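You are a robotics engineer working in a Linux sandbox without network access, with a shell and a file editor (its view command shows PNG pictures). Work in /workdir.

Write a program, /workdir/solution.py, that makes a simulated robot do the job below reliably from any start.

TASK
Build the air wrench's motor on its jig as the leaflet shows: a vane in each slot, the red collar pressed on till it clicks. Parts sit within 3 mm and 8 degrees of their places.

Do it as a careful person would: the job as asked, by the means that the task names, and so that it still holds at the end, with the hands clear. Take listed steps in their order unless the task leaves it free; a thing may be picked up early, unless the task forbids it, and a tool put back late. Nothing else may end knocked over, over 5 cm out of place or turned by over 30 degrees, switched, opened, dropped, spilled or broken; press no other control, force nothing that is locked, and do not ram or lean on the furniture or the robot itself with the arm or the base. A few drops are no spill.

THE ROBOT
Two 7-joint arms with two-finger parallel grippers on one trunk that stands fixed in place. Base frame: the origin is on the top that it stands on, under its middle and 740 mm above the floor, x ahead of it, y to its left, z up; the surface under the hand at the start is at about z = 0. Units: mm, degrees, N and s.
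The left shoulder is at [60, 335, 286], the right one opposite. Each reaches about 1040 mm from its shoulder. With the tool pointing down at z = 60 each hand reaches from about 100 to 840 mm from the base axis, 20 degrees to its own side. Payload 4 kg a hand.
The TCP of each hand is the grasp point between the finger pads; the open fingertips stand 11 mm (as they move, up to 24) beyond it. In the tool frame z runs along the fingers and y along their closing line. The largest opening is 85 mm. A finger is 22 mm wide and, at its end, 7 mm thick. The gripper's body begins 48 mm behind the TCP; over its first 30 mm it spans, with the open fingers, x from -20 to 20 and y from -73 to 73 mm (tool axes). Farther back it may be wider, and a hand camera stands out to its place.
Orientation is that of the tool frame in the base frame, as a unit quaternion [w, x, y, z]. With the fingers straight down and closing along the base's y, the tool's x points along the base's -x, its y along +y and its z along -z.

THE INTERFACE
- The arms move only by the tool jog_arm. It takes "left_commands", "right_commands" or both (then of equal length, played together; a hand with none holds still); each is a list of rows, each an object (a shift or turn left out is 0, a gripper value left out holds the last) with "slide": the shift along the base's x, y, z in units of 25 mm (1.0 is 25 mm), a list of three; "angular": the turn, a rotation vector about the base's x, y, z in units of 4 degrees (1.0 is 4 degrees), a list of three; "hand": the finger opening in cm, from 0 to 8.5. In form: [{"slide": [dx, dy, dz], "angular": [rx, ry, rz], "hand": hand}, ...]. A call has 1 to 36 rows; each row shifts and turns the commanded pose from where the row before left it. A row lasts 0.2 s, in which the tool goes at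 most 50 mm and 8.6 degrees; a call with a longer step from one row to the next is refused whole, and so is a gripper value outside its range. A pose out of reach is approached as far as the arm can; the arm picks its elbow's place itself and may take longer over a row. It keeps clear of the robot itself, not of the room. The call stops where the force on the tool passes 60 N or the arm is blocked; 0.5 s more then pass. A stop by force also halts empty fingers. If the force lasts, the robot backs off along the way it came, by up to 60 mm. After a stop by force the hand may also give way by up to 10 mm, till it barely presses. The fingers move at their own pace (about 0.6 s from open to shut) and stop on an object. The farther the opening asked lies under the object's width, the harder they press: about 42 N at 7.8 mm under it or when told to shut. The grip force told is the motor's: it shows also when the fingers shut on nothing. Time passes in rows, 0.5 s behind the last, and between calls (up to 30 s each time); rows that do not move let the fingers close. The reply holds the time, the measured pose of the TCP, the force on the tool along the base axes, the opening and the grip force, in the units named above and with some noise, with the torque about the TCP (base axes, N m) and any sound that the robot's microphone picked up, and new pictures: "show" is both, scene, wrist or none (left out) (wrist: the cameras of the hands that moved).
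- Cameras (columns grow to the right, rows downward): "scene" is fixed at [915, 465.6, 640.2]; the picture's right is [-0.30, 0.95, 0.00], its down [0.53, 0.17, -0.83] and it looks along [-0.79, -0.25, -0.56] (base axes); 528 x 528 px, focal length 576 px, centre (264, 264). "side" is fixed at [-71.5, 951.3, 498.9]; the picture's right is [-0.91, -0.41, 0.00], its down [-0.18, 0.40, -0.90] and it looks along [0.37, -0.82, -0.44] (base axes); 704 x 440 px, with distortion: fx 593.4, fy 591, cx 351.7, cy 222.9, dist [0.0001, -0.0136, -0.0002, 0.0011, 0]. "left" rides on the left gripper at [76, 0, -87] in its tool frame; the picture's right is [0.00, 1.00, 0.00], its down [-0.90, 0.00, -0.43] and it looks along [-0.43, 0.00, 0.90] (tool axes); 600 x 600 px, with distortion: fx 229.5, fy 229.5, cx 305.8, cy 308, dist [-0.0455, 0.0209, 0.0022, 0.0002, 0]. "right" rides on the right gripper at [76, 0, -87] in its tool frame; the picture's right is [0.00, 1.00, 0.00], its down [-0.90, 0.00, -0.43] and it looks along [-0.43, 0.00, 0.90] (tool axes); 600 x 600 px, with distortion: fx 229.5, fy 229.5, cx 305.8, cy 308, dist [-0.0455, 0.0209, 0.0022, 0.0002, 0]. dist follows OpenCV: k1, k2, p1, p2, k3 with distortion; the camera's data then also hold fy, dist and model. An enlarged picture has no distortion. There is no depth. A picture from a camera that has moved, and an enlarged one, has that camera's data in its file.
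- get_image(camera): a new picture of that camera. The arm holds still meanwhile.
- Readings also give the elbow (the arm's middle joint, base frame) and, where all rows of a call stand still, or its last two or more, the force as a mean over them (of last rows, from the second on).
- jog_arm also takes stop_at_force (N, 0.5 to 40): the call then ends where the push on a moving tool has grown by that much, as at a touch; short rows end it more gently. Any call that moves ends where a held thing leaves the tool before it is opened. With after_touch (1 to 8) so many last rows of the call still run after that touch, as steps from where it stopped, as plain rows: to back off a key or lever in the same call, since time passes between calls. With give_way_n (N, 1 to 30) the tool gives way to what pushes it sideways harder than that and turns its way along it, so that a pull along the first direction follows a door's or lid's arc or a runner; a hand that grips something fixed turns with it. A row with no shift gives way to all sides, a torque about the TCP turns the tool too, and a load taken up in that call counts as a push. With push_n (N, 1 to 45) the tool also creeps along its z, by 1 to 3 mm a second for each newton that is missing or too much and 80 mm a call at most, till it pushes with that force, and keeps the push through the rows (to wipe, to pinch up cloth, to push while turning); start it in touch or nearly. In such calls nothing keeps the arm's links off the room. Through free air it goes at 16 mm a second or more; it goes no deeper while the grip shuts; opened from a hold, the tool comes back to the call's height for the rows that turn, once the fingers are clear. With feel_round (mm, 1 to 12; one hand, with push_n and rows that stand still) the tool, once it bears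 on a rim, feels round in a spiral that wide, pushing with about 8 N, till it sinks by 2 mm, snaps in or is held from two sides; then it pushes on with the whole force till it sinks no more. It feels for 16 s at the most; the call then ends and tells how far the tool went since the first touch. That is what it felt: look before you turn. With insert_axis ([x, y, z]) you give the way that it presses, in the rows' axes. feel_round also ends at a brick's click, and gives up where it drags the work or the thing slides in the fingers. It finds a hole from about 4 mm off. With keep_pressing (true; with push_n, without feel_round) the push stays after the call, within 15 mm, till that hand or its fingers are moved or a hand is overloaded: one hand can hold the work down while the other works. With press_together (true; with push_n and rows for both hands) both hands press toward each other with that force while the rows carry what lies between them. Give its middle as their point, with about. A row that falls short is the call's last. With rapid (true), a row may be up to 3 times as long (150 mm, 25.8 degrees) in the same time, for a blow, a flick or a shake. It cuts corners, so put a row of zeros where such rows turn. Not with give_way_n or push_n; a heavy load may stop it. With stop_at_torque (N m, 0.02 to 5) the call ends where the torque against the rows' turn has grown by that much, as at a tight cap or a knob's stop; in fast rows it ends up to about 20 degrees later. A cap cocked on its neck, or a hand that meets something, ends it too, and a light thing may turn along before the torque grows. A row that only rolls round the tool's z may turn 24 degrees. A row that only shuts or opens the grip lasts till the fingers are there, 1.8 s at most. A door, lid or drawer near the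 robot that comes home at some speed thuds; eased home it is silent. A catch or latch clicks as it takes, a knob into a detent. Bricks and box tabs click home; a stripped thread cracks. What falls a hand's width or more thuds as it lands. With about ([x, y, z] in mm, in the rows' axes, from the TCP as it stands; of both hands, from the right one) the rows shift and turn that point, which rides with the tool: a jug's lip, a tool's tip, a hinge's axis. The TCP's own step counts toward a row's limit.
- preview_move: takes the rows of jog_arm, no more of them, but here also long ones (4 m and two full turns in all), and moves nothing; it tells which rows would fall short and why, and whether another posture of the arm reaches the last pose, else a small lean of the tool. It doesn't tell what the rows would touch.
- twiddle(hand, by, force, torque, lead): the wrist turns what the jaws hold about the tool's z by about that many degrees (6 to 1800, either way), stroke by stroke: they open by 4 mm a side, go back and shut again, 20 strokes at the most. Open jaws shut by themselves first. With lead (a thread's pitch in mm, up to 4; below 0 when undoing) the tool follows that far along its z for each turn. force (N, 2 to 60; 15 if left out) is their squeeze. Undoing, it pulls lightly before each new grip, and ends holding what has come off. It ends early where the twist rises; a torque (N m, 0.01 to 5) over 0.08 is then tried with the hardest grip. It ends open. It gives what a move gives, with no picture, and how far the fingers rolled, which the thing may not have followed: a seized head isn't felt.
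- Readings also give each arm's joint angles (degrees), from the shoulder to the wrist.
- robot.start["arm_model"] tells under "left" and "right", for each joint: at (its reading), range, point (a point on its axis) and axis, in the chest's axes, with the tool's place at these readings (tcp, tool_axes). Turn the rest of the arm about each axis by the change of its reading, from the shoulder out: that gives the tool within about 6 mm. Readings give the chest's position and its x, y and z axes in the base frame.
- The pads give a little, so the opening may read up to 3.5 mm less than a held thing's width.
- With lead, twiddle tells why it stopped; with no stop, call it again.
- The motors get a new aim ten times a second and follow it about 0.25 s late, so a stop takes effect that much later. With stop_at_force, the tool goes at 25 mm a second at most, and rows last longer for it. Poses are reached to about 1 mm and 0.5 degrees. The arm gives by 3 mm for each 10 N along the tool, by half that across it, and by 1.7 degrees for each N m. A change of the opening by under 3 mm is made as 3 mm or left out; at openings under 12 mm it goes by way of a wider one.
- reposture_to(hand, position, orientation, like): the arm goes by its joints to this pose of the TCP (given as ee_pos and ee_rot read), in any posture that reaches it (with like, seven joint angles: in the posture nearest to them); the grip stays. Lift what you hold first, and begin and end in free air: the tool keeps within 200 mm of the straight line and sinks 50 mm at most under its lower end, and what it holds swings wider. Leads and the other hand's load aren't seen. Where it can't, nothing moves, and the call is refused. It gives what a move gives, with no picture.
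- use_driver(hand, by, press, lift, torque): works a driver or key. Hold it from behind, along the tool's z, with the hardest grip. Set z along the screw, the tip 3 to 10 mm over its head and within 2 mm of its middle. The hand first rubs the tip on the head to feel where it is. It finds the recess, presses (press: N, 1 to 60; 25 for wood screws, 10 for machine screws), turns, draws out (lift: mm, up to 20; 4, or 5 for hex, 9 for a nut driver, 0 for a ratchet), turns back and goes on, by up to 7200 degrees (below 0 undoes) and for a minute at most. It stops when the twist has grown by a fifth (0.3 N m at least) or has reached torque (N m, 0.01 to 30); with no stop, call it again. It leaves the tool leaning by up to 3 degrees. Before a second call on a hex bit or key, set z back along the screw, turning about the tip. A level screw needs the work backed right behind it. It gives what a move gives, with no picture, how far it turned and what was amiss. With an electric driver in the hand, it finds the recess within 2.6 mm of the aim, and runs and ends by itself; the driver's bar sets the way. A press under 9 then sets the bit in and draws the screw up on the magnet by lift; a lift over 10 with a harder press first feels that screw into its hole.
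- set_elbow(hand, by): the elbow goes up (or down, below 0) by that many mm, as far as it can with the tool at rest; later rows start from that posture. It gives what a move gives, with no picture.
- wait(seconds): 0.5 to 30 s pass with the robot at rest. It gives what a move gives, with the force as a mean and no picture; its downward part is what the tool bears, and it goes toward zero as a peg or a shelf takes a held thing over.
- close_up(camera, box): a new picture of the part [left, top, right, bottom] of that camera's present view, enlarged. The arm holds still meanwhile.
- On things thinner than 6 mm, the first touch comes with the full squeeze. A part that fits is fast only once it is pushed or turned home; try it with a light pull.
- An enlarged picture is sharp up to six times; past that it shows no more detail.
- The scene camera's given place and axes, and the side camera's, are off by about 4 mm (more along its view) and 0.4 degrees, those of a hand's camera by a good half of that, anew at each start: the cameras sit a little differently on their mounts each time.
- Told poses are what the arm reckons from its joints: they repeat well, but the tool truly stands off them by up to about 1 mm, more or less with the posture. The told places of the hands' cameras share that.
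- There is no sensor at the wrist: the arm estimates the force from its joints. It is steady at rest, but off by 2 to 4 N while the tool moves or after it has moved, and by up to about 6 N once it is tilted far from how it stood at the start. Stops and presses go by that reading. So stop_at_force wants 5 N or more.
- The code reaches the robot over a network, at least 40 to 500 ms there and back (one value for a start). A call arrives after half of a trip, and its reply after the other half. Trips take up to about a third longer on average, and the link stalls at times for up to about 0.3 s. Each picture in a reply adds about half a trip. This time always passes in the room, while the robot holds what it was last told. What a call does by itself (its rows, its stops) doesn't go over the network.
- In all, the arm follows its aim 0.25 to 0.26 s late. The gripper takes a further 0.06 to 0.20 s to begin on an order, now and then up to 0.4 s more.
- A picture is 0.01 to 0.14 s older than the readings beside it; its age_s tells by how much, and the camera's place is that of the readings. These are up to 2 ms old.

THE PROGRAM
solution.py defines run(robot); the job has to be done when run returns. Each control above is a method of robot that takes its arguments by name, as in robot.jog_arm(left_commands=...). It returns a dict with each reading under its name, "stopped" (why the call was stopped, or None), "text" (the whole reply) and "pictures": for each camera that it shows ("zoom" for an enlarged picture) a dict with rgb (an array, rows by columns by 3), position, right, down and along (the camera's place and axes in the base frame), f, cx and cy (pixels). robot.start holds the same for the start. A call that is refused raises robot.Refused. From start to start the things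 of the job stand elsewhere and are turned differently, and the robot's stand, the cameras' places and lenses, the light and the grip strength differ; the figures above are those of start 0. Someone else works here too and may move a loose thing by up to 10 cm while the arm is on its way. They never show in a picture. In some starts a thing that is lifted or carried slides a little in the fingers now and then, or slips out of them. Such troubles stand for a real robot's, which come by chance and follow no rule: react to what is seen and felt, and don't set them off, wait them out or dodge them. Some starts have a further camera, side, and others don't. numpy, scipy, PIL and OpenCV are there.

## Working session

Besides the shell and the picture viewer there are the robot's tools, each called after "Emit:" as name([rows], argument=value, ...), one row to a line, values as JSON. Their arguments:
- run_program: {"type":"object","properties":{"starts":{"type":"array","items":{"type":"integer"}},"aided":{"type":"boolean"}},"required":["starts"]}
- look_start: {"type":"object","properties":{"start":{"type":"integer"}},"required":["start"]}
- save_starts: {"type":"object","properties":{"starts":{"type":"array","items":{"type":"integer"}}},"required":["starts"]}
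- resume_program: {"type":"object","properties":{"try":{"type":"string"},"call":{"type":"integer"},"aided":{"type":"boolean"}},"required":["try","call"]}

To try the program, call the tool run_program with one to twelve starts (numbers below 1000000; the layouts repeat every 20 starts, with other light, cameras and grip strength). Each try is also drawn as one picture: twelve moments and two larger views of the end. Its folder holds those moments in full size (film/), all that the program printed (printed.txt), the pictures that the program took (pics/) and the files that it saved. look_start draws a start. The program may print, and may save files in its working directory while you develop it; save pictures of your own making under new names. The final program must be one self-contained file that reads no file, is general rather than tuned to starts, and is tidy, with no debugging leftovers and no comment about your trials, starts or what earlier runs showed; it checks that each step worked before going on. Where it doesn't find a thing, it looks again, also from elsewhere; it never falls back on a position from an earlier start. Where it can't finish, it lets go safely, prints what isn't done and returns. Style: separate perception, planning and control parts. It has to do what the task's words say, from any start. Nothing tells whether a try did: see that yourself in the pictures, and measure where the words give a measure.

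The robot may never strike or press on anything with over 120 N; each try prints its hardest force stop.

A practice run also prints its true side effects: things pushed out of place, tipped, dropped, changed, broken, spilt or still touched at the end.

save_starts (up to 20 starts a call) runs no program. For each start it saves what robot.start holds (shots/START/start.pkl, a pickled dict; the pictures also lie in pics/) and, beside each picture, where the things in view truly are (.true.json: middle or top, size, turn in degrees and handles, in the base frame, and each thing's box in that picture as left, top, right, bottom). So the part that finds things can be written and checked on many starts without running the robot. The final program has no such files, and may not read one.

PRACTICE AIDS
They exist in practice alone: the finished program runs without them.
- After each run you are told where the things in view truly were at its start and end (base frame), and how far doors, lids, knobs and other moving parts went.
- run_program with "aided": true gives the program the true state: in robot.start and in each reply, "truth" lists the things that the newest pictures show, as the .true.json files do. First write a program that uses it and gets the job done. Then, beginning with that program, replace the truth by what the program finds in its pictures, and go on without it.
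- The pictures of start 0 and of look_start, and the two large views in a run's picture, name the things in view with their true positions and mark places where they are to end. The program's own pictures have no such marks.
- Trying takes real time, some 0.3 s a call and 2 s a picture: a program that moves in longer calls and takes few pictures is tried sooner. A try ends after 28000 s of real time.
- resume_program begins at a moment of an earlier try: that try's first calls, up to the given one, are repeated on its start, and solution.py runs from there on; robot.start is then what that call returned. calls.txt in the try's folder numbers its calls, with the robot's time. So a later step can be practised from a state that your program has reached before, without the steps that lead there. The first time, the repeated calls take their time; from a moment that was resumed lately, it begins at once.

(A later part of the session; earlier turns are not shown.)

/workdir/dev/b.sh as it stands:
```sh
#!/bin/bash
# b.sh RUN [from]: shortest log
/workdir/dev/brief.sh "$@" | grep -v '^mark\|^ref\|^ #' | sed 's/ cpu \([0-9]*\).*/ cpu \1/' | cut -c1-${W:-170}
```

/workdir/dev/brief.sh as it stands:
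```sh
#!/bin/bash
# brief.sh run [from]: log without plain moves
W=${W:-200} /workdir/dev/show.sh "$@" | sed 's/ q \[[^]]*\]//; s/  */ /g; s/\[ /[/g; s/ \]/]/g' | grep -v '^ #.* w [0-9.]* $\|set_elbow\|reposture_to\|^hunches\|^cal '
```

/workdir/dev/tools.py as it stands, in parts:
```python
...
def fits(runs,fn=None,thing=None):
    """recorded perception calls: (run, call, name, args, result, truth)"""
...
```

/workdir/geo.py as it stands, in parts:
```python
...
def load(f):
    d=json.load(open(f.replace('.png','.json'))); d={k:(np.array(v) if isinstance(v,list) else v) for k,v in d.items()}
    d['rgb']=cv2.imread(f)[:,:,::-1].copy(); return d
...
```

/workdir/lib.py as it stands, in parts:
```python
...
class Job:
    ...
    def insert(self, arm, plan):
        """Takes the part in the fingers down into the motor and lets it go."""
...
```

```bash
cd /workdir && cat dev/spy.py dev/resume.py dev/slip.py dev/vane_stats.py; ls runs | tail -20; W=200 dev/b.sh 037_start19 | head -60
```

```text
import os as _os, json as _json, pickle as _pickle, glob as _glob, time as _time
np.set_printoptions(precision=2, suppress=True, linewidth=200)
_LOG = open("log.txt", "a")
def say(*a):
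    print(*[round(float(x), 2) if isinstance(x, (float, np.floating)) else x for x in a], file=_LOG, flush=True)
note = say
_SPY = [None]
def checkpoint(job):
    spy = _SPY[0]
    state = dict(fixtures=job.bench.fixtures, parts=[(p.pose, None, p.built, p.inserted) for p in job.bench.parts], busy=job.crew.busy, last_seen=job.last_seen, misses=job.misses,
                 start={k: v for k, v in spy.start.items() if k != "truth"}, arms={})
    for side, arm in job.crew.arms.items():
        d = {k: v for k, v in arm.__dict__.items() if k not in ("robot", "camera", "reach", "load")}
        state["arms"][side] = (d, None if arm.load is None else job.bench.parts.index(arm.load), arm.camera.correction, arm.camera.latest.mat)
    if spy.saved_start: state["start"] = spy.saved_start
    else:
        import os; _pickle.dump(state["start"], open("start.pkl", "wb")); state["start"] = spy.saved_start = os.path.abspath("start.pkl")
    _pickle.dump(state, open(f"state_{spy.n:04d}.pkl", "wb"))
    jig = job.bench.jig
    near = " ".join("%s(%.0f,%.0f,%.0f y%.0f t%.0f)" % (t['name'].split()[-1][:3] if 'plate' not in t['name'] else t['name'][:3], *moved(inverse(jig), t['centre']), wrapped(t['yaw'] + 90 - heading(jig)), t['tilt']) for t in getattr(spy, "last_truth", []) if np.hypot(*(np.array(t['centre']) - origin(jig))[:2]) < 40)
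    return f"@{spy.n} cpu {_time.process_time():.0f} {near}"
def revive(robot, folder, call):
    state = _pickle.load(open(_glob.glob(f"/workdir/runs/{folder}*")[0] + f"/state_{call:04d}.pkl", "rb"))
    robot.start = _pickle.load(open(state["start"], "rb")); robot.n = call; robot.saved_start = state["start"]
    job = Job(robot); job.bench.fixtures = state["fixtures"]; job.crew.busy = state["busy"]; job.last_seen = state["last_seen"]; job.old_misses = state.get("misses")
    for p, s in zip(job.bench.parts, state["parts"]): p.pose, _, p.built, p.inserted = (*s, s[2])[:4]
    for side, (d, load, correction, mat) in state["arms"].items():
        arm = job.crew.arms[side]; arm.__dict__.update(d); arm.load = None if load is None else job.bench.parts[load]
        arm.camera.correction = correction; arm.camera.latest.mat = mat
    return job
class Spy:
    def __init__(self, robot):
        self._r, self.start, self.n, self.saved_start = robot, robot.start, 0, None
        self.Refused = robot.Refused
        self.note(robot.start); _SPY[0] = self
    def note(self, reply):
        if reply.get("truth"):
            self.last_truth = reply["truth"]["things"] if isinstance(reply["truth"], dict) else reply["truth"]
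    def __getattr__(self, name):
        def call(**kw):
            try: reply = getattr(self._r, name)(**kw)
            except self.Refused as e: say("  REFUSED", name, e); raise
            self.n += 1
            self.note(reply)
            for cam, p in (reply.get("pictures") or {}).items(): p["file"] = _os.path.abspath(max(_glob.glob(f"pics/*_{cam}.png"), key=lambda f: int(f[5:].split("_")[0])))
            side = "left" if "left_commands" in kw else "right"
            if name == "jog_arm":
                rows = kw[f"{side}_commands"]
                extra = [l for l in reply["text"].split("\n") if not l.startswith(("stopped", "left_", "right_", "t:", "chest", "left joints", "right joints"))]
                say(f"  #{self.n} t{reply['t']} {side[0]} n{len(rows)}", {k: v for k, v in kw.items() if "commands" not in k} or "", rows[0].get("hand", ""),
                    reply[f"{side}_ee_pos"], "F", reply[f"{side}_wrist_force"], "g", reply[f"{side}_grasp_force"], "w", reply[f"{side}_gripper_width"],
                    "q", np.round(reply[f"{side}_joint angles"]).astype(int).tolist(), (reply["stopped"] or "").replace("the force on the tool changed by as much as was asked; the commanded pose now lies on the row's line, as far along as the tool got","TOUCH"), extra or "")
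            elif name == "preview_move":
                say(f"  #{self.n} preview", reply["text"][:300]) if "fall short" in reply["text"] else 0
            elif "hand" in kw:
                h=kw["hand"]; say(f"  #{self.n} t{reply['t']} {name}", kw.get("by",""), reply[f"{h}_ee_pos"], "q", np.round(reply[f"{h}_joint angles"]).astype(int).tolist(), reply["stopped"] or "")
            else:
                say(f"  #{self.n} {name}", sorted(_glob.glob("pics/*.png"))[-1:])
            return reply
        return call
_plain_run = run
def run(robot):
    _plain_run(Spy(robot))

def true_offset(kind, pose, tool):
    """true middle minus measured middle, in tool axes, and the true tilt"""
    middle = origin(pose @ shift(z=kind.height / 2))
    found = [t for t in getattr(_SPY[0], "last_truth", []) if kind.name.split()[0] in t["name"] and not (kind is ROTOR and "bearing" in t["name"])]
    if not found: return None
    t = min(found, key=lambda t: length(t["centre"] - middle))
    return np.round((t["centre"] - middle) @ tool[:3, :3], 1).tolist(), t["tilt"]


def reference(job, arm):
    kind = arm.load.kind
    return None
    middle, radius = part_shape(kind).at(arm.pose @ arm.held).ball
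    held, fit = measure_held(arm.camera.close(middle, min(2 * radius + 25, 100)), kind, arm.pose, arm.held, arm.opening)
    return origin(held) - origin(arm.held), rotation_vector(held @ inverse(arm.held)), round(float(fit), 2)

_view_init = View.__init__
def _init(self, picture, correction, mat=None):
    _view_init(self, picture, correction, mat); self.source = (picture.get("file"), correction, self.mat)
View.__init__ = _init
def _plain(x):
    if isinstance(x, View): return ("view", *x.source)
    if isinstance(x, Kind): return ("kind", x.name)
    if isinstance(x, Shape): return ("shape", x.frames, x.halves, x.rounds)
    if isinstance(x, Hunch): return ("hunch", _plain(x.thing), x.pose, x.score)
    if isinstance(x, Evidence): return ('evidence', _plain(x.view), _plain(x.kind), [(_plain(s), c) for s, c in x.scenery], len(x.votes))
    if isinstance(x, list): return [_plain(each) for each in x]
    return x
_REC = open("fits.pkl", "ab"); _DEPTH = [0]
def _recorded(function):
    def call(*args):
        _DEPTH[0] += 1
        try: result = function(*args)
        finally: _DEPTH[0] -= 1
        if not _DEPTH[0]:
            _pickle.dump((function.__name__, _SPY[0].n, [_plain(a) for a in args], result, getattr(_SPY[0], "last_truth", None)), _REC); _REC.flush()
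        return result
    return call
measure_held, measure_built, find_fallen, recognise = map(_recorded, (measure_held, measure_built, find_fallen, recognise))
_ev_init, _ev_suspects = Evidence.__init__, Evidence.suspects
def _einit(self, view, kind, scenery, cells=150):
    _ev_init(self, view, kind, scenery, cells); self.scenery = scenery
def suspects(evidence, kind): return _ev_suspects(evidence)
suspects = _recorded(suspects)
Evidence.__init__, Evidence.suspects = _einit, lambda self: suspects(self, self.kind)
_measure = measure
def _measure5(view, thing, guess, reach, turns, screens, freedom): return _measure(view, thing, guess, reach, turns, screens, freedom)
_measure5.__name__ = "measure"
_measure5 = _recorded(_measure5)
def measure(view, thing, guess, reach, turns, screens=(), freedom=FLAT): return _measure5(view, thing, guess, reach, turns, screens, freedom)
def run(robot):
    folder, call = open("/workdir/dev/at.txt").read().split()
    job = revive(Spy(robot), folder, int(call))
    job.scout.survey = lambda: None
    todo = [p for p in job.bench.parts if not p.built]
    try:
        for part in todo[:STOP_AFTER]:
            job.build_in(part)
        if STOP_AFTER >= len(todo): job.clear()
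    except (Unfinished, Setback) as reason: print("Stopped", reason)


_SLIP = dict(left=None, plan=[], had=[])
_plain_jog, _plain_take = Arm.jog, Job.take
def _take(self, part):
    arm = _plain_take(self, part)
    _SLIP["job"] = self
    _SLIP["left"] = _SLIP["plan"].pop(0) if _SLIP["plan"] and part not in _SLIP["had"] else None
    _SLIP["had"].append(part)
    return arm
def _jog(self, poses, opening=None, **options):
    """practice only: lets go when the load's path has come within so many mm of the end of its way"""
    if self.load is not None and _SLIP["left"] is not None:
        seat = _SLIP["job"].bench.seat(self.load)
        where, amount = _SLIP["left"]
        for k, pose in enumerate(poses):
            p = origin(pose @ self.held); off = length((p - origin(seat))[:2])
            if (where == "far" and off < amount) or (where == "over" and off < 3 and p[2] < amount) or (where == "up" and p[2] > amount):
                _SLIP["left"] = None
                load, self.load = self.load, None
                _plain_jog(self, poses[:k + 1], opening, **options)
                _plain_jog(self, [self.aim], self.opening + 4); _plain_jog(self, [self.aim], 0)
                self.load = load
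                self.robot.get_image(camera="scene"); a = self.robot.last_truth; self.robot.get_image(camera=self.side)
                jig = _SLIP["job"].bench.jig
                seen = {tuple(t["centre"]): t for t in a + self.robot.last_truth if load.kind.name.split()[0] in t["name"]}
                note("== INJECTED", load.kind.name, where, amount, "from", moved(inverse(jig), p).round(), "->", [(moved(inverse(jig), c).round().astype(int).tolist(), t["tilt"]) for c, t in seen.items() if not (abs(c[2] - 30) < 1.5 and t["tilt"] < 5)])
                raise Setback("it slipped out of the fingers")
    return _plain_jog(self, poses, opening, **options)
Arm.jog, Job.take = _jog, _take
import re,glob,sys,numpy as np
num=lambda s:[float(x) for x in re.findall(r'-?\d+\.?\d*',s)]
rows=[]
for f in sorted(glob.glob(f'/workdir/runs/{sys.argv[1]}*/log.txt')):
    ang=None; head=45 if int(f.split('start')[1].split('/')[0])%20==12 else 0
    for l in open(f):
        if l.startswith('== '): ang=float(l.split()[2]) if l.startswith('== vane') else None; low=None
        if ang is None: continue
        if l.startswith('plan'): side=l.split()[1][0]
        if l.startswith('hold'): h=num(l)
        if l.startswith('  #') and ' F [' in l: F=num(l.split(' F ')[1])[:3]
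        u=np.array([np.cos(np.radians(ang+head)),np.sin(np.radians(ang+head))]); w=np.array([-u[1],u[0]])
        if l.startswith('lowered'): x=num(l); low=(np.subtract(x[:2],x[3:5])@u,np.subtract(x[:2],x[3:5])@w,x[2]-45,np.array(F[:2])@u,np.array(F[:2])@w,F[2])
        if l.startswith('seat') and low and num(l)[-1]>.6 and abs(ang)>60: rows.append((num(l)[0],f.split('/')[-2],ang,side,low,h[0],h[6],h[7])); low=None
for r in sorted(rows)[::-1][:int(sys.argv[2])]: print('out %.1f'%r[0],r[1][:3]+r[1][9:],int(r[2]),r[3],'err r%.1f t%.1f drop %.1f F r%.1f t%.1f z%.1f'%r[4],'hold x%.0f lean %.1f swing %.1f'%r[5:])
print(len(rows),np.round(sorted(r[0] for r in rows),1))
035_start5
035_start6
035_start7
035_start8
035_start9
036_start10
036_start11
036_start12
036_start13
036_start14
036_start18
037_start12
037_start15
037_start16
037_start17
037_start18
037_start19
038_start16
039_start16
040_start16
recognise jig 0.78 [250. 8.9 0.] [250.11 10.58 0.] 0 fit 1.0 colours 0.9
leaflet 0.78 [542.61 -108.89 0.] 0.15
CAL left [-1.08 -3.26 -2.31] [0.16 0.13 0.08] [244.94 10.29 0.]
recognise stand 0.84 [313.97 196.96 0.] [314.84 195.5 0.] 0 fit 0.98 colours 0.93
recognise bronze end plate 0.82 [123.97 -11.04 0.] [125.26 -10.86 0.] -99 fit 0.93 colours 0.93
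recognise bearing 0.76 [351.97 -21.04 0.] [351.03 -21.38 0.] 0 fit 0.98 colours 1.0
recognise cylinder 0.44 [31.97 190.96 0.] [28.03 192.32 0.] -199 fit 0.61 colours 0.52
recognise rotor 0.44 [239.97 -63.04 0.] [240.38 -63.72 0.] -2 fit 0.97 colours 0.39
recognise alloy end plate 0.08 [227.97 -81.04 0.] [235.13 -71.56 0.] -113 fit 0.23 colours 0.06
CAL right [-1.54 -1.04 3.56] [0.07 0.05 0.04] [245.16 10.12 0.]
recognise alloy end plate 0.89 [310.99 -145.95 0.] [310.68 -144.27 0.] -10 fit 0.97 colours 0.94
recognise rack 0.64 [200.99 -183.95 0.] [199.63 -185.77 0.] 0 fit 0.97 colours 0.86
recognise collar 0.72 [302.56 -371.47 0.] [303.46 -372.67 0.] 0 fit 0.78 colours 1.0
== dowel 0.0 @61 cpu 5
plan right 0.0 lean 0 0 width 5 19.0 goal [268.16 10.16 14.] 0
confirm [315.23 159.8 8.] -269.83 was [314.94 160.5 8.] -269.83 fit 1.0 colours 1.0
SETBACK it slipped out of the fingers
== dowel 0.0 @72 cpu 5
suspects [('dowel',[241.0,69.0,-0.0])]
inspect dowel [240.76 69.24 -0.] -> [243.86 66.25 9.63] axis [0.98 -0.11 0.16] fit 0.18 true ([-1.9,3.8,-7.6],90)
suspects [('dowel',[240.0,69.0,0.0])]
suspects [('dowel',[238.0,69.0,-0.0])]
suspects [('dowel',[-135.0,40.0,0.0]),('dowel',[225.0,70.0,0.0])]
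inspect dowel [-134.96 39.5 0.] -> [-173.63 55.53 18.03] axis [0.26 -0.9 0.34] fit -0.04 true ([415.6,14.5,-16.0],90)
suspects [('dowel',[242.0,71.0,-0.0])]
suspects [('dowel',[236.0,67.0,0.0]),('dowel',[609.0,94.0,-0.0])]
inspect dowel [609.16 93.56 -0.] -> [587.42 85.59 5.68] axis [0.92 -0.39 0.] fit 0.34 true ([-345.4,-15.6,-3.7],90)
suspects [('dowel',[244.0,70.0,-0.0]),('dowel',[126.0,-11.0,15.0]),('dowel',[-131.0,121.0,0.0])]
inspect dowel [126.09 -10.75 15.] -> [192.05 20.28 95.93] axis [0. 0. 1.] fit -0.01 true ([49.9,49.7,-93.9],90)
suspects [('dowel',[231.0,69.0,-0.0]),('dowel',[280.0,68.0,0.0])]
inspect dowel [279.72 67.9 0.] -> [241.36 62.64 17.02] axis [-0.99 -0.03 0.1] fit 0.06 true ([0.6,7.4,-15.0],90)
suspects [('dowel',[256.0,73.0,0.0])]
suspects []
suspects []
suspects []
suspects [('dowel',[239.0,69.0,0.0])]
inspect dowel [239.25 69.13 0.] -> [243.24 66.09 10.05] axis [0.98 -0.11 0.16] fit 0.15 true ([-1.2,3.9,-8.0],90)
suspects [('dowel',[241.0,69.0,-0.0])]
suspects [('dowel',[242.0,69.0,-0.0])]
suspects [('dowel',[241.0,68.0,0.0])]
suspects []
suspects [('dowel',[611.0,98.0,0.0])]
inspect dowel [611.18 97.57 0.] -> [588.02 85.8 2.5] axis [0.93 -0.38 -0.] fit 0.25 true ([-346.0,-15.8,-0.5],90)
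SETBACK there is no way to take it
== dowel 0.0 @206 cpu 56
suspects []
suspects []
suspects [('dowel',[241.0,69.0,0.0])]
inspect dowel [241.11 69.03 0.] -> [242.56 65.73 10.98] axis [0.98 -0.11 0.19] fit 0.15 true ([-0.6,4.3,-9.0],90)
suspects [('dowel',[240.0,67.0,0.0]),('dowel',[610.0,93.0,-0.0])]
inspect dowel [609.89 93.18 -0.] -> [585.26 91.81 2.5] axis [0.97 -0.25 0.] fit 0.21 true ([-343.3,-21.8,-0.5],90)
suspects [('dowel',[239.0,70.0,0.0])]
suspects []
suspects []
suspects [('dowel',[246.0,70.0,0.0]),('dowel',[125.0,-10.0,15.0])]
inspect dowel [125.21 -9.55 15.] -> [184.25 -44.78 67.27] axis [-0.24 0.51 0.83] fit -0.05 true ([57.8,114.8,-65.3],90)
suspects [('dowel',[237.0,68.0,-0.0])]
suspects [('dowel',[244.0,70.0,-0.0]),('dowel',[125.0,-11.0,15.0])]
suspects []
suspects []
```

```bash
cd /workdir && cat src/24_fallen.py src/20_view.py dev/fallen_test.py dev/tools.py
```

```text
# ======================================================================================
# Perception: parts that have fallen, and may lie or lean anyhow
# ======================================================================================

class Evidence:
    """What a picture says for and against a part being there, given the scenery that is known.

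    The scenery is a list of shapes, each with the colour that it shows.
    """

    def __init__(self, view, kind, scenery, cells=150):
        self.view, self.kind, self.stride = view, kind, len(view.rgb) / cells
        eye, ticks = origin(view.pose), (np.arange(cells) + 0.5) * self.stride
        rays = view.rays(np.stack(np.meshgrid(ticks, ticks), axis=-1).reshape(-1, 2))
        ranges = np.array([shape.ranges(eye, rays) for shape, _ in scenery] + [eye[2] / np.maximum(-rays[:, 2], 0.05)])
        behind = np.array([colour for _, colour in scenery] + ["mat"])[ranges.argmin(axis=0)].reshape(cells, cells)
        self.ranges = ranges.min(axis=0).reshape(cells, cells).astype(np.float32)
        self.hits = eye + self.ranges[..., None] * rays.reshape(cells, cells, 3)

        def shown(colour):
            return cv2.resize(view.colours[colour], (cells, cells), interpolation=cv2.INTER_AREA)

        self.expected = np.max([cv2.dilate(np.float32(behind == colour), np.ones((5, 5))) * shown(colour)
                                for colour in np.unique(behind)], axis=0)
        like = shown(kind.colour)
        self.votes = np.maximum(like - self.expected, 0) - (1 - like)    # from -1 (against) to 1 (for)

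    def suspects(self):
        """The places of blobs that nothing known accounts for and that could be the part, likeliest first."""
        count, labels = cv2.connectedComponents(cv2.morphologyEx(np.uint8(self.votes > 0.2), cv2.MORPH_CLOSE, np.ones((3, 3))))
        depths = (self.hits - origin(self.view.pose)) @ self.view.pose[:3, 2]
        areas = (self.stride / self.view.focal[0]) ** 2 * depths ** 3 / self.ranges
        found = []
        for blob in (labels == label for label in range(1, count)):
            size = areas[blob].sum() / outside_of(self.kind)[2]
            if 0.12 < size < 4 and np.median(self.ranges[blob]) < 1.47 * self.view.pose[2, 3]:
                inner, outer = (cv2.dilate(np.uint8(blob), np.ones((span, span))) for span in (5, 9))
                if self.expected[outer > inner].mean() > 0.7:
                    found.append((abs(np.log(size)), np.median(self.hits[blob], axis=0)))
        return [place for _, place in sorted(found, key=lambda each: each[0])]

    def votes_at(self, points, blur):
        """The votes for these points, smoothed over blur mm, and whether the camera sees the points."""
        sigma = blur * self.view.pixels_per_mm(points.reshape(-1, 3)[0]) / self.stride
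        pixels = self.view.project(points)
        layers = View.sample(np.dstack([cv2.GaussianBlur(self.votes, (0, 0), sigma), self.ranges]), pixels / self.stride)
        seen = np.linalg.norm(points - origin(self.view.pose), axis=-1) < layers[..., 1] + 3
        return layers[..., 0], seen & self.view.shows(pixels)

    def weigh(self, spots, normals, blur):
        """For each way that the part might lie: the votes within its silhouette, and how much of that is seen."""
        toward = origin(self.view.pose) - spots.mean(axis=1)
        facing = np.maximum(np.einsum("npk,nk->np", normals, toward / np.linalg.norm(toward, axis=1, keepdims=True)), 0)
        votes, seen = self.votes_at(spots, blur)
        return (facing * seen * votes).mean(axis=1), (facing * seen).mean(axis=1)

    def overflow(self, pose):
        """The share of a band around the part's silhouette that looks like the part, too."""
        size, silhouettes = np.ones(2) * 3 * self.view.pixels_per_mm(origin(pose)) / self.stride, np.zeros(self.votes.shape, np.uint8)
        for outline in part_shape(self.kind).at(pose).outlines:
            cv2.fillConvexPoly(silhouettes, cv2.convexHull(np.int32(self.view.project(outline) / self.stride)), 1)
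        inner, outer = (cv2.dilate(silhouettes, np.ones(np.int32(span * size) | 1)) for span in (1.3, 3.3))
        return float(np.mean(self.votes[outer > inner] > 0.2)) if inner.any() else 0.0


@lru_cache(maxsize=None)
def outside_of(kind, count=300):
    """Spots all over a part's outside (from its middle), the normals there, and the mean area of its silhouette."""
    shape = part_shape(kind)
    low, high = shape.points.min(axis=0), shape.points.max(axis=0)
    spots = np.random.default_rng(0).uniform(low, high, (40000, 3))
    skin = (abs(shape.distances(spots) + 0.25) < 0.25) & (np.hypot(spots[:, 0], spots[:, 1]) >= SHAFT_RADIUS * kind.flat)
    spots = spots[skin][:count]
    normals = np.stack([shape.distances(spots + 0.01 * axis) - shape.distances(spots) for axis in np.eye(3)], axis=1) / 0.01
    return spots - [0, 0, kind.height / 2], normals, skin.mean() * np.prod(high - low) / 0.5 / 4


def breed(evidence, kind, middles, turns, patience, rng):
    """The best pose that can be bred from these, with its votes and with how much of it is seen.

    The best poses of each round are shaken, ever more gently, to give the next. So that none wins by
    hiding, being seen counts for itself at first, and the longer the greater the patience.
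    """
    spots, normals, _ = outside_of(kind)
    size, count = np.linalg.norm(spots, axis=1).max(), 900
    for shake in np.geomspace(5.0, 0.25, 16):
        matrices = turns.as_matrix().transpose(0, 2, 1)
        offsets = spots @ matrices
        middles[:, 2] = np.maximum(middles[:, 2], 0.2 - offsets[..., 2].min(axis=1))
        weighed = [each.weigh(offsets + middles[:, None], normals @ matrices, max(0.5, shake / 2)) for each in evidence]
        votes, seen = np.sum(weighed, axis=0)
        best = np.argsort(-votes - min(0.9, patience * shake) * seen)[:40]
        pose = screw([*middles[best[0]], *turns[best[0]].as_rotvec(degrees=True)]) @ shift(z=-kind.height / 2)
        parents = rng.choice(best, count)
        vigour = shake * rng.uniform(0.2, 1.0, (count, 1)) ** 2
        lengthwise = kind.height / 6 * rng.normal(size=(count, 1)) * (rng.random((count, 1)) < 0.15)    # an end may be hidden
        middles = middles[parents] + vigour * rng.normal(size=(count, 3)) + lengthwise * matrices[parents, 2]
        spin = vigour * rng.normal(size=(count, 3)) / [size, size, max(kind.bulk)[0]] * 2
        flip = np.outer(rng.random(count) < 0.1 * (not kind.reversible), [np.pi, 0, 0])
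        turns = turns[parents] * Rotation.from_rotvec(spin) * Rotation.from_rotvec(flip)
    return pose, votes[best[0]], seen[best[0]]


def find_fallen(evidence, kind, around):
    """The part's pose near this place that agrees best with all the evidence, and how well (0 to 1)."""
    rng, size, blur = np.random.default_rng(0), part_shape(kind).ball[1], np.sqrt(outside_of(kind)[2]) / 4
    cloud = around + rng.uniform(-1, 1, (60000, 3)) * [size + 20, size + 20, size + 45]
    cloud = cloud[cloud[:, 2] > 0]
    shares = [np.where(seen, (votes + 1) / 2, 0.1) for votes, seen in (each.votes_at(cloud, blur) for each in evidence)]
    middles = cloud[rng.choice(np.argsort(-np.prod(shares, axis=0))[:60], 5000)]
    anyhow = rng.normal(size=(len(middles), 4))
    standing = anyhow * [0.03, 0.03, 1, 1]    # it may have dropped back into a hole
    pose, votes, seen = max((breed(evidence, kind, middles.copy(), Rotation.from_quat(turns), patience, rng)
                             for turns, patience in ((anyhow, 0.5), (standing, 0.12))), key=lambda each: each[1])
    return pose, votes / (seen + 0.03) - max(each.overflow(pose) for each in evidence)


def squared(kind, pose):
    """The pose turned about the part's axis till its y, or a vane's x if that is nearer, is level."""
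    roll = -bearing_of([pose[2, 0], -pose[2, 1]])
    return pose @ turn(z=wrapped(roll, 90 if kind is VANE else 180))


def find_standing(views, kind, middle, solids):
    """The part's pose if its edges show, from several sides, that it stands level about this middle. Else None."""
    below = [outline for solid in solids for outline in solid.outlines
             if np.all((outline.min(axis=0) < middle)[:2] & (middle < outline.max(axis=0))[:2])]
    floor = min([0.0] + [outline[:, 2].max() for outline in below], key=lambda top: abs(top + kind.height / 2 - middle[2]))
    found = [measure_level(view, kind, upright([*middle[:2], floor]), 10, solids) for view in views]
    poses = [pose for pose, fit in sorted(found, key=lambda each: (tilt_of(each[0]) > 90, -each[1])) if fit > GOOD_FIT]
    middles = np.array([kind.middle(pose) for pose in poses])
    if len(poses) < 2 or length(np.ptp(middles, axis=0)) > 3.5:
        return None
    return shift(*(middles.mean(axis=0) - middles[0])) @ poses[0]


def settled(kind, pose, views, solids):
    """Makes the most of a pose that silhouettes gave: which way up the part is, and what it rests on."""
    middle = kind.middle(pose)
    if tilt_of(pose) > 90 and kind is not ROTOR:
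        pose = kind.turned_over(pose)
    lean = tilt_of(pose)
    if lean < 6:
        pose = upright(middle, heading(pose)) @ shift(z=-kind.height / 2)
    else:
        pose = squared(kind, pose)
        if abs(lean - 90) < 5:
            level = np.cross(pose[:3, 2], [0, 0, 1])
            pose = shift(*middle) @ turn(*((lean - 90) * level / length(level))) @ shift(*-middle) @ pose
    bottom = part_shape(kind).at(pose).bottom
    tops = [0.0] + [outline[:, 2].max() for solid, gap in zip(solids, part_shape(kind).at(pose).gaps(solids))
                    for outline in solid.outlines if gap < 2.5 and abs(wrapped(lean, 90)) < 6]
    tops += [POCKET_FLOOR] * int(lean < 6 and kind in (DOWEL, VANE))
    lift = min((top - bottom for top in tops), key=abs)
    pose = raised(pose, lift * (abs(lift) < 2.8))
    if kind in (BRONZE, ALLOY):
        found, fit = max((measure(view, kind, pose, 4, any_turns(kind), solids) for view in views), key=lambda each: each[1])
        return found if fit > GOOD_FIT else kind.turned_over(pose)
    return pose


# ======================================================================================
# Perception: pictures
# ======================================================================================

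class View:
    """One picture, with its camera's pose and lens."""

    def __init__(self, picture, correction, mat=None):
        self.rgb = np.asarray(picture["rgb"])
        self.open = np.ones(self.rgb.shape[:2], np.float32)    # 0 where the hand hides the room
        left, _, right = np.linalg.svd(np.column_stack([picture[k] for k in ("right", "down", "along")]))
        self.told = shift(*picture["position"])
        self.told[:3, :3] = left @ right
        self.pose = self.told @ correction
        self.focal = np.array([picture["f"], picture.get("fy", picture["f"])])
        self.centre = np.array([picture["cx"], picture["cy"]])
        self.lens = picture.get("dist")
        self.mat = self._mat_colour() if mat is None else mat

    def _mat_colour(self):
        """The colour of the bench's teal mat, against which all others are judged."""
        pixels = self.rgb[::3, ::3].reshape(-1, 3).astype(float)
        teal = (pixels[:, 1] > 1.15 * pixels[:, 0]) & (pixels[:, 1] > 60) & (pixels[:, 2] < 1.25 * pixels[:, 1])
        if teal.sum() < 50:
            return np.array([125.0, 175.0, 175.0])
        pixels = pixels[teal]
        return np.median(pixels[pixels[:, 1] >= np.percentile(pixels[:, 1], 30)], axis=0)

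    def _distorted(self, flat):
        if self.lens is None:
            return flat
        k1, k2, p1, p2, k3 = self.lens
        x, y = np.clip(flat[..., 0], -3, 3), np.clip(flat[..., 1], -3, 3)
        r2 = x * x + y * y
        scale = 1 + r2 * (k1 + r2 * (k2 + r2 * k3))
        return np.stack([x * scale + 2 * p1 * x * y + p2 * (r2 + 2 * x * x),
                         y * scale + 2 * p2 * x * y + p1 * (r2 + 2 * y * y)], axis=-1)

    def project(self, points, pose=None):
        pose = self.pose if pose is None else pose
        local = (np.asarray(points, float) - pose[:3, 3]) @ pose[:3, :3]
        return self._distorted(local[..., :2] / np.maximum(local[..., 2:], 1e-3)) * self.focal + self.centre

    def rays(self, pixels):
        """The unit vectors from the camera through these pixels."""
        flat = seen = (pixels - self.centre) / self.focal
        for _ in range(5):
            flat = flat + seen - self._distorted(flat)
        rays = np.column_stack([flat, np.ones(len(flat))]) @ self.pose[:3, :3].T
        return rays / np.linalg.norm(rays, axis=1, keepdims=True)

    def shows(self, pixels, margin=2):
        rows, columns = self.rgb.shape[:2]
        return np.all((pixels > margin) & (pixels < [columns - margin, rows - margin]), axis=-1)

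    def hide(self, solids):
        """Marks as hidden what lies behind these convex solids, each given by points."""
        for points in solids:
            points = points[(points - origin(self.pose)) @ self.pose[:3, 2] > 10]
            if len(points) > 2:
                corners = np.clip(self.project(points), -3000, 3000).astype(np.int32)
                cv2.fillConvexPoly(self.open, cv2.convexHull(corners), 0.0)

    def pixels_per_mm(self, point):
        return self.focal[0] / max(1.0, (np.asarray(point) - origin(self.pose)) @ self.pose[:3, 2])

    @staticmethod
    def sample(image, pixels):
        """The image's values at pixel positions of any shape."""
        flat = np.clip(pixels.reshape(-1, 2) - 0.5, -9, 9000).astype(np.float32)
        padded = np.resize(flat, (len(flat) // 512 + 1, 512, 2))
        values = cv2.remap(image, padded, None, cv2.INTER_LINEAR, borderMode=cv2.BORDER_REPLICATE)
        return values.reshape(-1, *image.shape[2:])[:len(flat)].reshape(*pixels.shape[:-1], *image.shape[2:])

    @cached_property
    def tones(self):
        """The picture for finding edges: smoothed, with its dark range stretched."""
        return cv2.GaussianBlur(np.sqrt(self.rgb / self.mat).astype(np.float32), (0, 0), 0.8)

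    @cached_property
    def grain(self):
        """At each pixel, the steepest slope of the tones that the camera's grain alone may give."""
        rgb = self.rgb.astype(np.float32)
        scatter = np.median(abs(rgb - cv2.GaussianBlur(rgb, (0, 0), 1.5))[::3, ::3]) / self.mat.mean()
        return np.float32(np.maximum(0.9 * scatter / (cv2.blur(self.tones.mean(axis=2), (7, 7)) + 0.01), 0.005))

    @cached_property
    def colours(self):
        """For each named colour, how much each pixel looks like it (0 to 1)."""
        ratio = np.log(cv2.GaussianBlur(self.rgb.astype(np.float32), (0, 0), 0.6) / self.mat + 0.03)
        light = ratio[..., 1]
        red, blue = ratio[..., 0] - light, ratio[..., 2] - light

        def ramp(value, zero, one):
            return np.clip((value - zero) / (one - zero), 0, 1).astype(np.float32)

        grey = ramp(red, 0.09, 0.17) * ramp(red, 0.55, 0.42) * ramp(abs(blue - 0.03), 0.2, 0.12)
        bright, bluish = grey * ramp(light, -0.15, 0.1), ramp(blue, 0.13, 0.3)
        dark = ramp(light, -0.3, -0.5) * ramp(red, 0.55, 0.42) * np.maximum(grey, ramp(light, -0.7, -1.0))
        return {
            "mat": ramp(abs(red), 0.15, 0.08) * ramp(abs(blue), 0.09, 0.04) * ramp(light, -1.0, -0.6),
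            "grey": grey, "bright": bright, "dark": dark, "blue": bluish,
            "steel": np.maximum(grey, bluish),
            "dull": np.maximum(grey - bright, dark),
            "slate": grey * ramp(light, -0.05, -0.2) * ramp(blue, 0.01, 0.04),
            "paper": ramp(red, 0.12, 0.2) * ramp(red, 0.55, 0.45) * ramp(blue, 0.0, -0.025) * ramp(blue, -0.25, -0.15)
                     * ramp(light, -0.6, -0.3),
            "orange": ramp(red, 0.3, 0.5) * ramp(blue, -0.15, -0.35),
            "red": ramp(red, 0.55, 0.85) * ramp(blue, -0.28, -0.14),
            "any": np.ones_like(grey),
        }
import sys; sys.path.insert(0,'/workdir/dev')
from tools import *
ims=[]
only=[int(x) for x in sys.argv[3:]]
for run,n,name,args,res,tr in fits(sys.argv[1],'find_fallen',sys.argv[2] if len(sys.argv)>2 else None):
    if only and n not in only: continue
    ev,kind,around=args; t0=time.time(); views=[e.view for e in ev]
    pose,fit=find_fallen(*args); solids=solids_at(run,n)
    st=None if kind in (DOWEL,VANE) or fit<.1 else find_standing(views,kind,kind.middle(pose),solids)
    p=settled(kind,pose,views,solids) if st is None else st
    T=[t for t in tr or [] if kind.name.split()[0] in t['name'] and not (kind is ROTOR and 'bearing' in t['name'])]
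    t=min(T,key=lambda t:length(t['centre']-kind.middle(p))) if T else None
    print(run[4:],n,kind.name[:5],'fit %.2f (was %.2f)'%(fit,res[1]),'S' if st is not None else '-','raw tilt %.0f'%tilt_of(pose),'tilt %.1f dir %.0f'%(tilt_of(p),bearing_of(p[:3,2]) if st is None else heading(p)-90),'| true',t and ((t['centre']-kind.middle(p)).round(1).tolist(),t['tilt'],t['yaw']),'%.1fs'%(time.time()-t0))
    for e in (ev+ev)[:3]:
        im=e.view.rgb[:,:,::-1].copy()
        for o in part_shape(kind).at(p).outlines: cv2.polylines(im,[cv2.convexHull(np.int32(e.view.project(o)*8))],True,(0,255,0) if fit>.4 or st is not None else (0,0,255),1,cv2.LINE_AA,3)
        ims.append(im)
sheet(ims[-36:],3 if len(ims)<4 else 6 if len(ims)<19 else 9,500 if len(ims)<4 else 300 if len(ims)<19 else 200)
import sys,json,glob,time; sys.path.insert(0,'/workdir')
from lib import *
np.set_printoptions(precision=2,suppress=True,linewidth=170)
def pic(f):
    d=json.load(open(f.replace('.png','.json'))); d['rgb']=cv2.imread(f)[:,:,::-1].copy(); return d
def draw(view,outline,pose,im=None,col=(0,255,0)):
    im=view.rgb[:,:,::-1].copy() if im is None else im
    for p in outline.in_picture(view,pose)[0]: cv2.circle(im,tuple(np.round((p-.5)*8).astype(int)),8,col,-1,cv2.LINE_AA,3)
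    return im
def sheet(ims,cols,size=400,out='/workdir/v/a.png'):
    ims=[cv2.resize(i,(size,size),interpolation=cv2.INTER_AREA) for i in ims]; ims+=[ims[0]*0]*(-len(ims)%cols)
    cv2.imwrite(out,np.vstack([np.hstack(ims[i:i+cols]) for i in range(0,len(ims),cols)]))
def truth(s):
    T={}
    for f in glob.glob(f'/workdir/shots/{s%20}/pics/*.true.json'):
        for t in json.load(open(f))['things']: T[t['name']]=t
    d=T['long dowel']; jig=upright([*d['centre'][:2],0],d['yaw']+90)@shift(-70,-150)
    return T,jig
def ortho(v,P,z,half,res=.2):
    gx=np.arange(-half[0],half[0],res)+res/2; gy=np.arange(-half[1],half[1],res)+res/2
    X,Y=np.meshgrid(gx,gy); pts=moved(P,np.dstack([X,Y,X*0+z]))
    return View.sample(v.rgb,v.project(pts))[:,:,::-1].copy()
def shapefit(views,poses,build,p0,names,free=(0,1,5),win=(.9,.5,.35),show=None):
    """joint fit of shape parameters and per-view pose"""
    n=len(p0); k=len(free); x=np.r_[p0,np.zeros(k*len(views))]
    def P(x,i):
        m=np.zeros(6); m[list(free)]=x[n+k*i:n+k*i+k]; return poses[i]@screw(m)
    for w in win:
        E=[]
        for i,v in enumerate(views):
            o=build(*x[:n]); px,nm=o.in_picture(v,P(x,i)); sc=v.pixels_per_mm(moved(P(x,i),o.points[0])); off,wt=edge_offsets(v,px,nm,max(2,w*sc)); E.append((px+off[:,None]*nm,nm,wt,sc))
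        def err(x):
            o=build(*x[:n]); return np.concatenate([((v.project(moved(P(x,i),o.points))-e[0])*e[1]).sum(1)*e[2]/e[3]/.08 for i,(v,e) in enumerate(zip(views,E))]+[(x-np.r_[p0,np.zeros(k*len(views))])/2])
        x=least_squares(err,x,loss='cauchy').x
    print(dict(zip(names.split(),np.round(x[:n],2).tolist()))); o=build(*x[:n])
    for i,v in enumerate(views): print('  ',origin(P(x,i)),round(heading(P(x,i)),1),round(support(v,o,P(x,i),.25),2))
    return [draw(v,o,P(x,i)) for i,v in enumerate(views)]
import pickle
def at_state(run,call,side,picture):
    """view, tool pose, state for a picture taken after this checkpoint"""
    folder=glob.glob(f'/workdir/runs/{run}*')[0]
    st=pickle.load(open(f'{folder}/state_{call:04d}.pkl','rb')); d,load,corr,mat=st['arms'][side]
    v=View(pic(f'{folder}/pics/{picture:03d}_zoom.png'),corr,mat)
    class R: pass
    r=R(); r.start=pickle.load(open(st['start'],'rb')); arm=Arm(r,side)
    return v,v.told@inverse(arm.camera.mount),st
def crop(im,view,point,half,size=600):
    c=view.project(np.array(point)); h=half*view.pixels_per_mm(point); s=size/(2*h)
    return cv2.warpAffine(im,np.array([[s,0,size/2-s*(c[0]-.5)],[0,s,size/2-s*(c[1]-.5)]]),(size,size),flags=cv2.INTER_CUBIC)
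def big(view,items,point,half,size=600,gamma=1):
    """enlarged crop with outlines drawn afterwards; items = (outline,pose,colour)"""
    im=(255*(view.rgb[:,:,::-1]/255.)**gamma).astype(np.uint8)
    im=crop(im,view,point,half,size); c=view.project(np.array(point)); s=size/(2*half*view.pixels_per_mm(point))
    for o,pose,col in items:
        for p in o.in_picture(view,pose)[0]: cv2.circle(im,tuple(np.round(((p-c)*s+size/2)*8).astype(int)),12,col,-1,cv2.LINE_AA,3)
    return im

KINDS={k.name:k for k in (DOWEL,BRONZE,ROTOR,CYLINDER,VANE,ALLOY,BEARING,COLLAR)}
def _real(x):
    if isinstance(x,list): return [_real(e) for e in x]
    if isinstance(x,tuple) and x and isinstance(x[0],str):
        if x[0]=='view': v=View(pic(x[1]),x[2],x[3]); v.file=x[1]; return v
        if x[0]=='kind': return KINDS[x[1]]
        if x[0]=='shape': return Shape(x[1],x[2],x[3],[np.zeros((1,3))])
        if x[0]=='hunch': return Hunch(_real(x[1]),x[2],x[-1])
        if x[0]=='evidence': return Evidence(_real(x[1]),_real(x[2]),[(_real(s),c) for s,c in x[3]],x[4])
    if isinstance(x,tuple) and x==LOOSE: return LOOSE
    return x
def fits(runs,fn=None,thing=None):
    """recorded perception calls: (run, call, name, args, result, truth)"""
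    for f in sorted(glob.glob(f'/workdir/runs/{runs}*/fits.pkl')):
        with open(f,'rb') as s:
            while True:
                try: name,n,args,res,tr=pickle.load(s)
                except EOFError: break
                t=args[1][1] if args[1][0]=='hunch' else args[1]; t=t if isinstance(t,str) else t[1]
                if (fn is None or name==fn) and (thing is None or t.startswith(thing)): yield f.split('/')[-2],n,name,_real(args),res,tr
def bench_at(run,n):
    f=max(x for x in glob.glob(glob.glob(f'/workdir/runs/{run}*')[0]+'/state_*.pkl') if int(x[-8:-4])<=n) if any(int(x[-8:-4])<=n for x in glob.glob(glob.glob(f'/workdir/runs/{run}*')[0]+'/state_*.pkl')) else min(glob.glob(glob.glob(f'/workdir/runs/{run}*')[0]+'/state_*.pkl'))
    st=pickle.load(open(f,'rb')); b=Bench([(60,335,286),(60,-335,286)]); b.fixtures=st['fixtures']
    for p,s in zip(b.parts,st['parts']): p.pose,_,p.built,p.inserted=s
    return b
def solids_at(run,n):
    b=bench_at(run,n); return b.holders()+b.motor()
```

```bash
cd /workdir && python3 - <<'E'
import sys; sys.path.insert(0,'dev')
from tools import *
import pickle
with open('runs/037_start19/fits.pkl','rb') as s:
    while True:
        try: name,n,args,res,tr=pickle.load(s)
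        except EOFError: break
        if name=='find_fallen': print(n,args[2].round(),round(res[1],2),end=' | ')
E
```

```text
85 [241.  69.  -0.] 0.18 | 110 [-135.   40.    0.] -0.04 | 127 [609.  94.  -0.] 0.34 | 139 [126. -11.  15.] -0.01 | 152 [280.  68.   0.] 0.06 | 182 [239.  69.   0.] 0.15 | 206 [611.  98.   0.] 0.25 | 224 [241.  69.   0.] 0.15 | 236 [610.  93.  -0.] 0.21 | 261 [125. -10.  15.] -0.05 | 295 [612.  98.  -0.] 0.21 | 317 [ 203. -108.   52.] -0.0 | 329 [244.  69.  -0.] 0.25 | 351 [241.  70.  -0.] -0.06 | 377 [-136.  -41.   -0.] -0.04 | 387 [205.  73.  -0.] 0.03 | 408 [277.  68.  -0.] 0.06 | 423 [610.  93.   0.] 0.48 | 441 [242.  69.  -0.] 0.13 | 453 [610.  93.  -0.] 0.53 | 471 [239.  69.  -0.] -0.03 | 483 [610.  93.  -0.] 0.36 | 505 [ 305. -371.    9.] 0.0 | 543 [612.  98.  -0.] 0.45 | 561 [241.  69.   0.] 0.13 | 573 [610.  93.   0.] 0.25 | 598 [124. -10.  15.] -0.03 | 632 [612.  98.  -0.] 0.29 | 650 [241.  69.  -0.] 0.16 | 662 [610.  93.   0.] 0.33 | 687 [124.  -9.  15.] -0.02 | 722 [611.  98.   0.] 0.23 | 740 [238.  69.  -0.] 0.21 | 752 [610.  93.  -0.] 0.36 | 774 [ 305. -372.    9.] 0.0 | 797 [124. -11.  15.] -0.0 | 822 [611.  98.  -0.] 0.28 | 840 [238.  69.  -0.] 0.14 | 852 [610.  93.   0.] 0.45 | 870 [240.  69.  -0.] -0.03 | 882 [610.  93.  -0.] 0.25 | 907 [124. -10.  15.] -0.04 | 932 [ 295. -368.    1.] 0.0 | 950 [612.  98.  -0.] 0.18 | 974 [247.  69.  -0.] 0.55 | 998 [243.  69.   0.] 0.44 | 1018 [241.  69.  -0.] 0.14 | 1046 [-136.   40.   -0.] -0.04 | 1059 [610.  93.   0.] 0.25 | 1094 [239.  69.   0.] 0.46 | 1117 [239.  70.   0.] 0.1 | 1149 [-136.  -41.    0.] -0.04 | 1159 [267.  72.   0.] 0.55 | 1179 [237.  71.  -0.] 0.13 | 1201 [125. -10.  15.] -0.06 | 1218 [-136.  -41.    0.] -0.04 | 1228 [204.  73.   0.] 0.12 | 1238 [264.  72.   0.] 0.42 |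 1261 [237.  69.   0.] 0.01 | 1289 [-135.   39.   -0.] -0.04 | 1303 [610.  93.  -0.] 0.21 | 1316 [125. -10.  15.] -0.01 | 1349 [236.  69.   0.] -0.05 | 1370 [272.  69.  -0.] 0.17 | 1382 [612.  98.   0.] 0.44 | 1401 [239.  69.   0.] 0.14 | 1413 [611.  93.  -0.] 0.44 | 1431 [241.  69.   0.] -0.05 | 1443 [610.  93.  -0.] 0.28 | 1493 [612.  98.  -0.] 0.17 | 1502 [271.  67.   0.] 0.14 | 1527 [245.  69.   0.] 0.25 | 1551 [240.  70.   0.] 0.02 | 1566 [126.  -9.  15.] -0.01 | 1583 [-136.  -41.   -0.] -0.04 | 1609 [610.  93.   0.] 0.5 | 1627 [241.  69.  -0.] 0.17 | 1639 [610.  94.  -0.] 0.42 | 
```

```bash
cd /workdir && python3 dev/fallen_test.py 037_start19 dowel 85 127 182 974
```

```text
start19 85 dowel fit 0.18 (was 0.18) - raw tilt 81 tilt 81.0 dir -6 | true ([-1.9, 3.8, -7.6], 90, 89.0) 4.0s
start19 127 dowel fit 0.34 (was 0.34) - raw tilt 86 tilt 90.0 dir -23 | true ([-345.4, -15.6, -3.7], 90, 89.0) 4.1s
start19 182 dowel fit 0.15 (was 0.15) - raw tilt 99 tilt 80.5 dir -6 | true ([-1.2, 3.9, -8.0], 90, 89.0) 4.2s
start19 974 dowel fit 0.55 (was 0.55) - raw tilt 90 tilt 90.0 dir -1 | true ([-1.0, 0.3, -0.5], 90, 89.0) 3.9s
```

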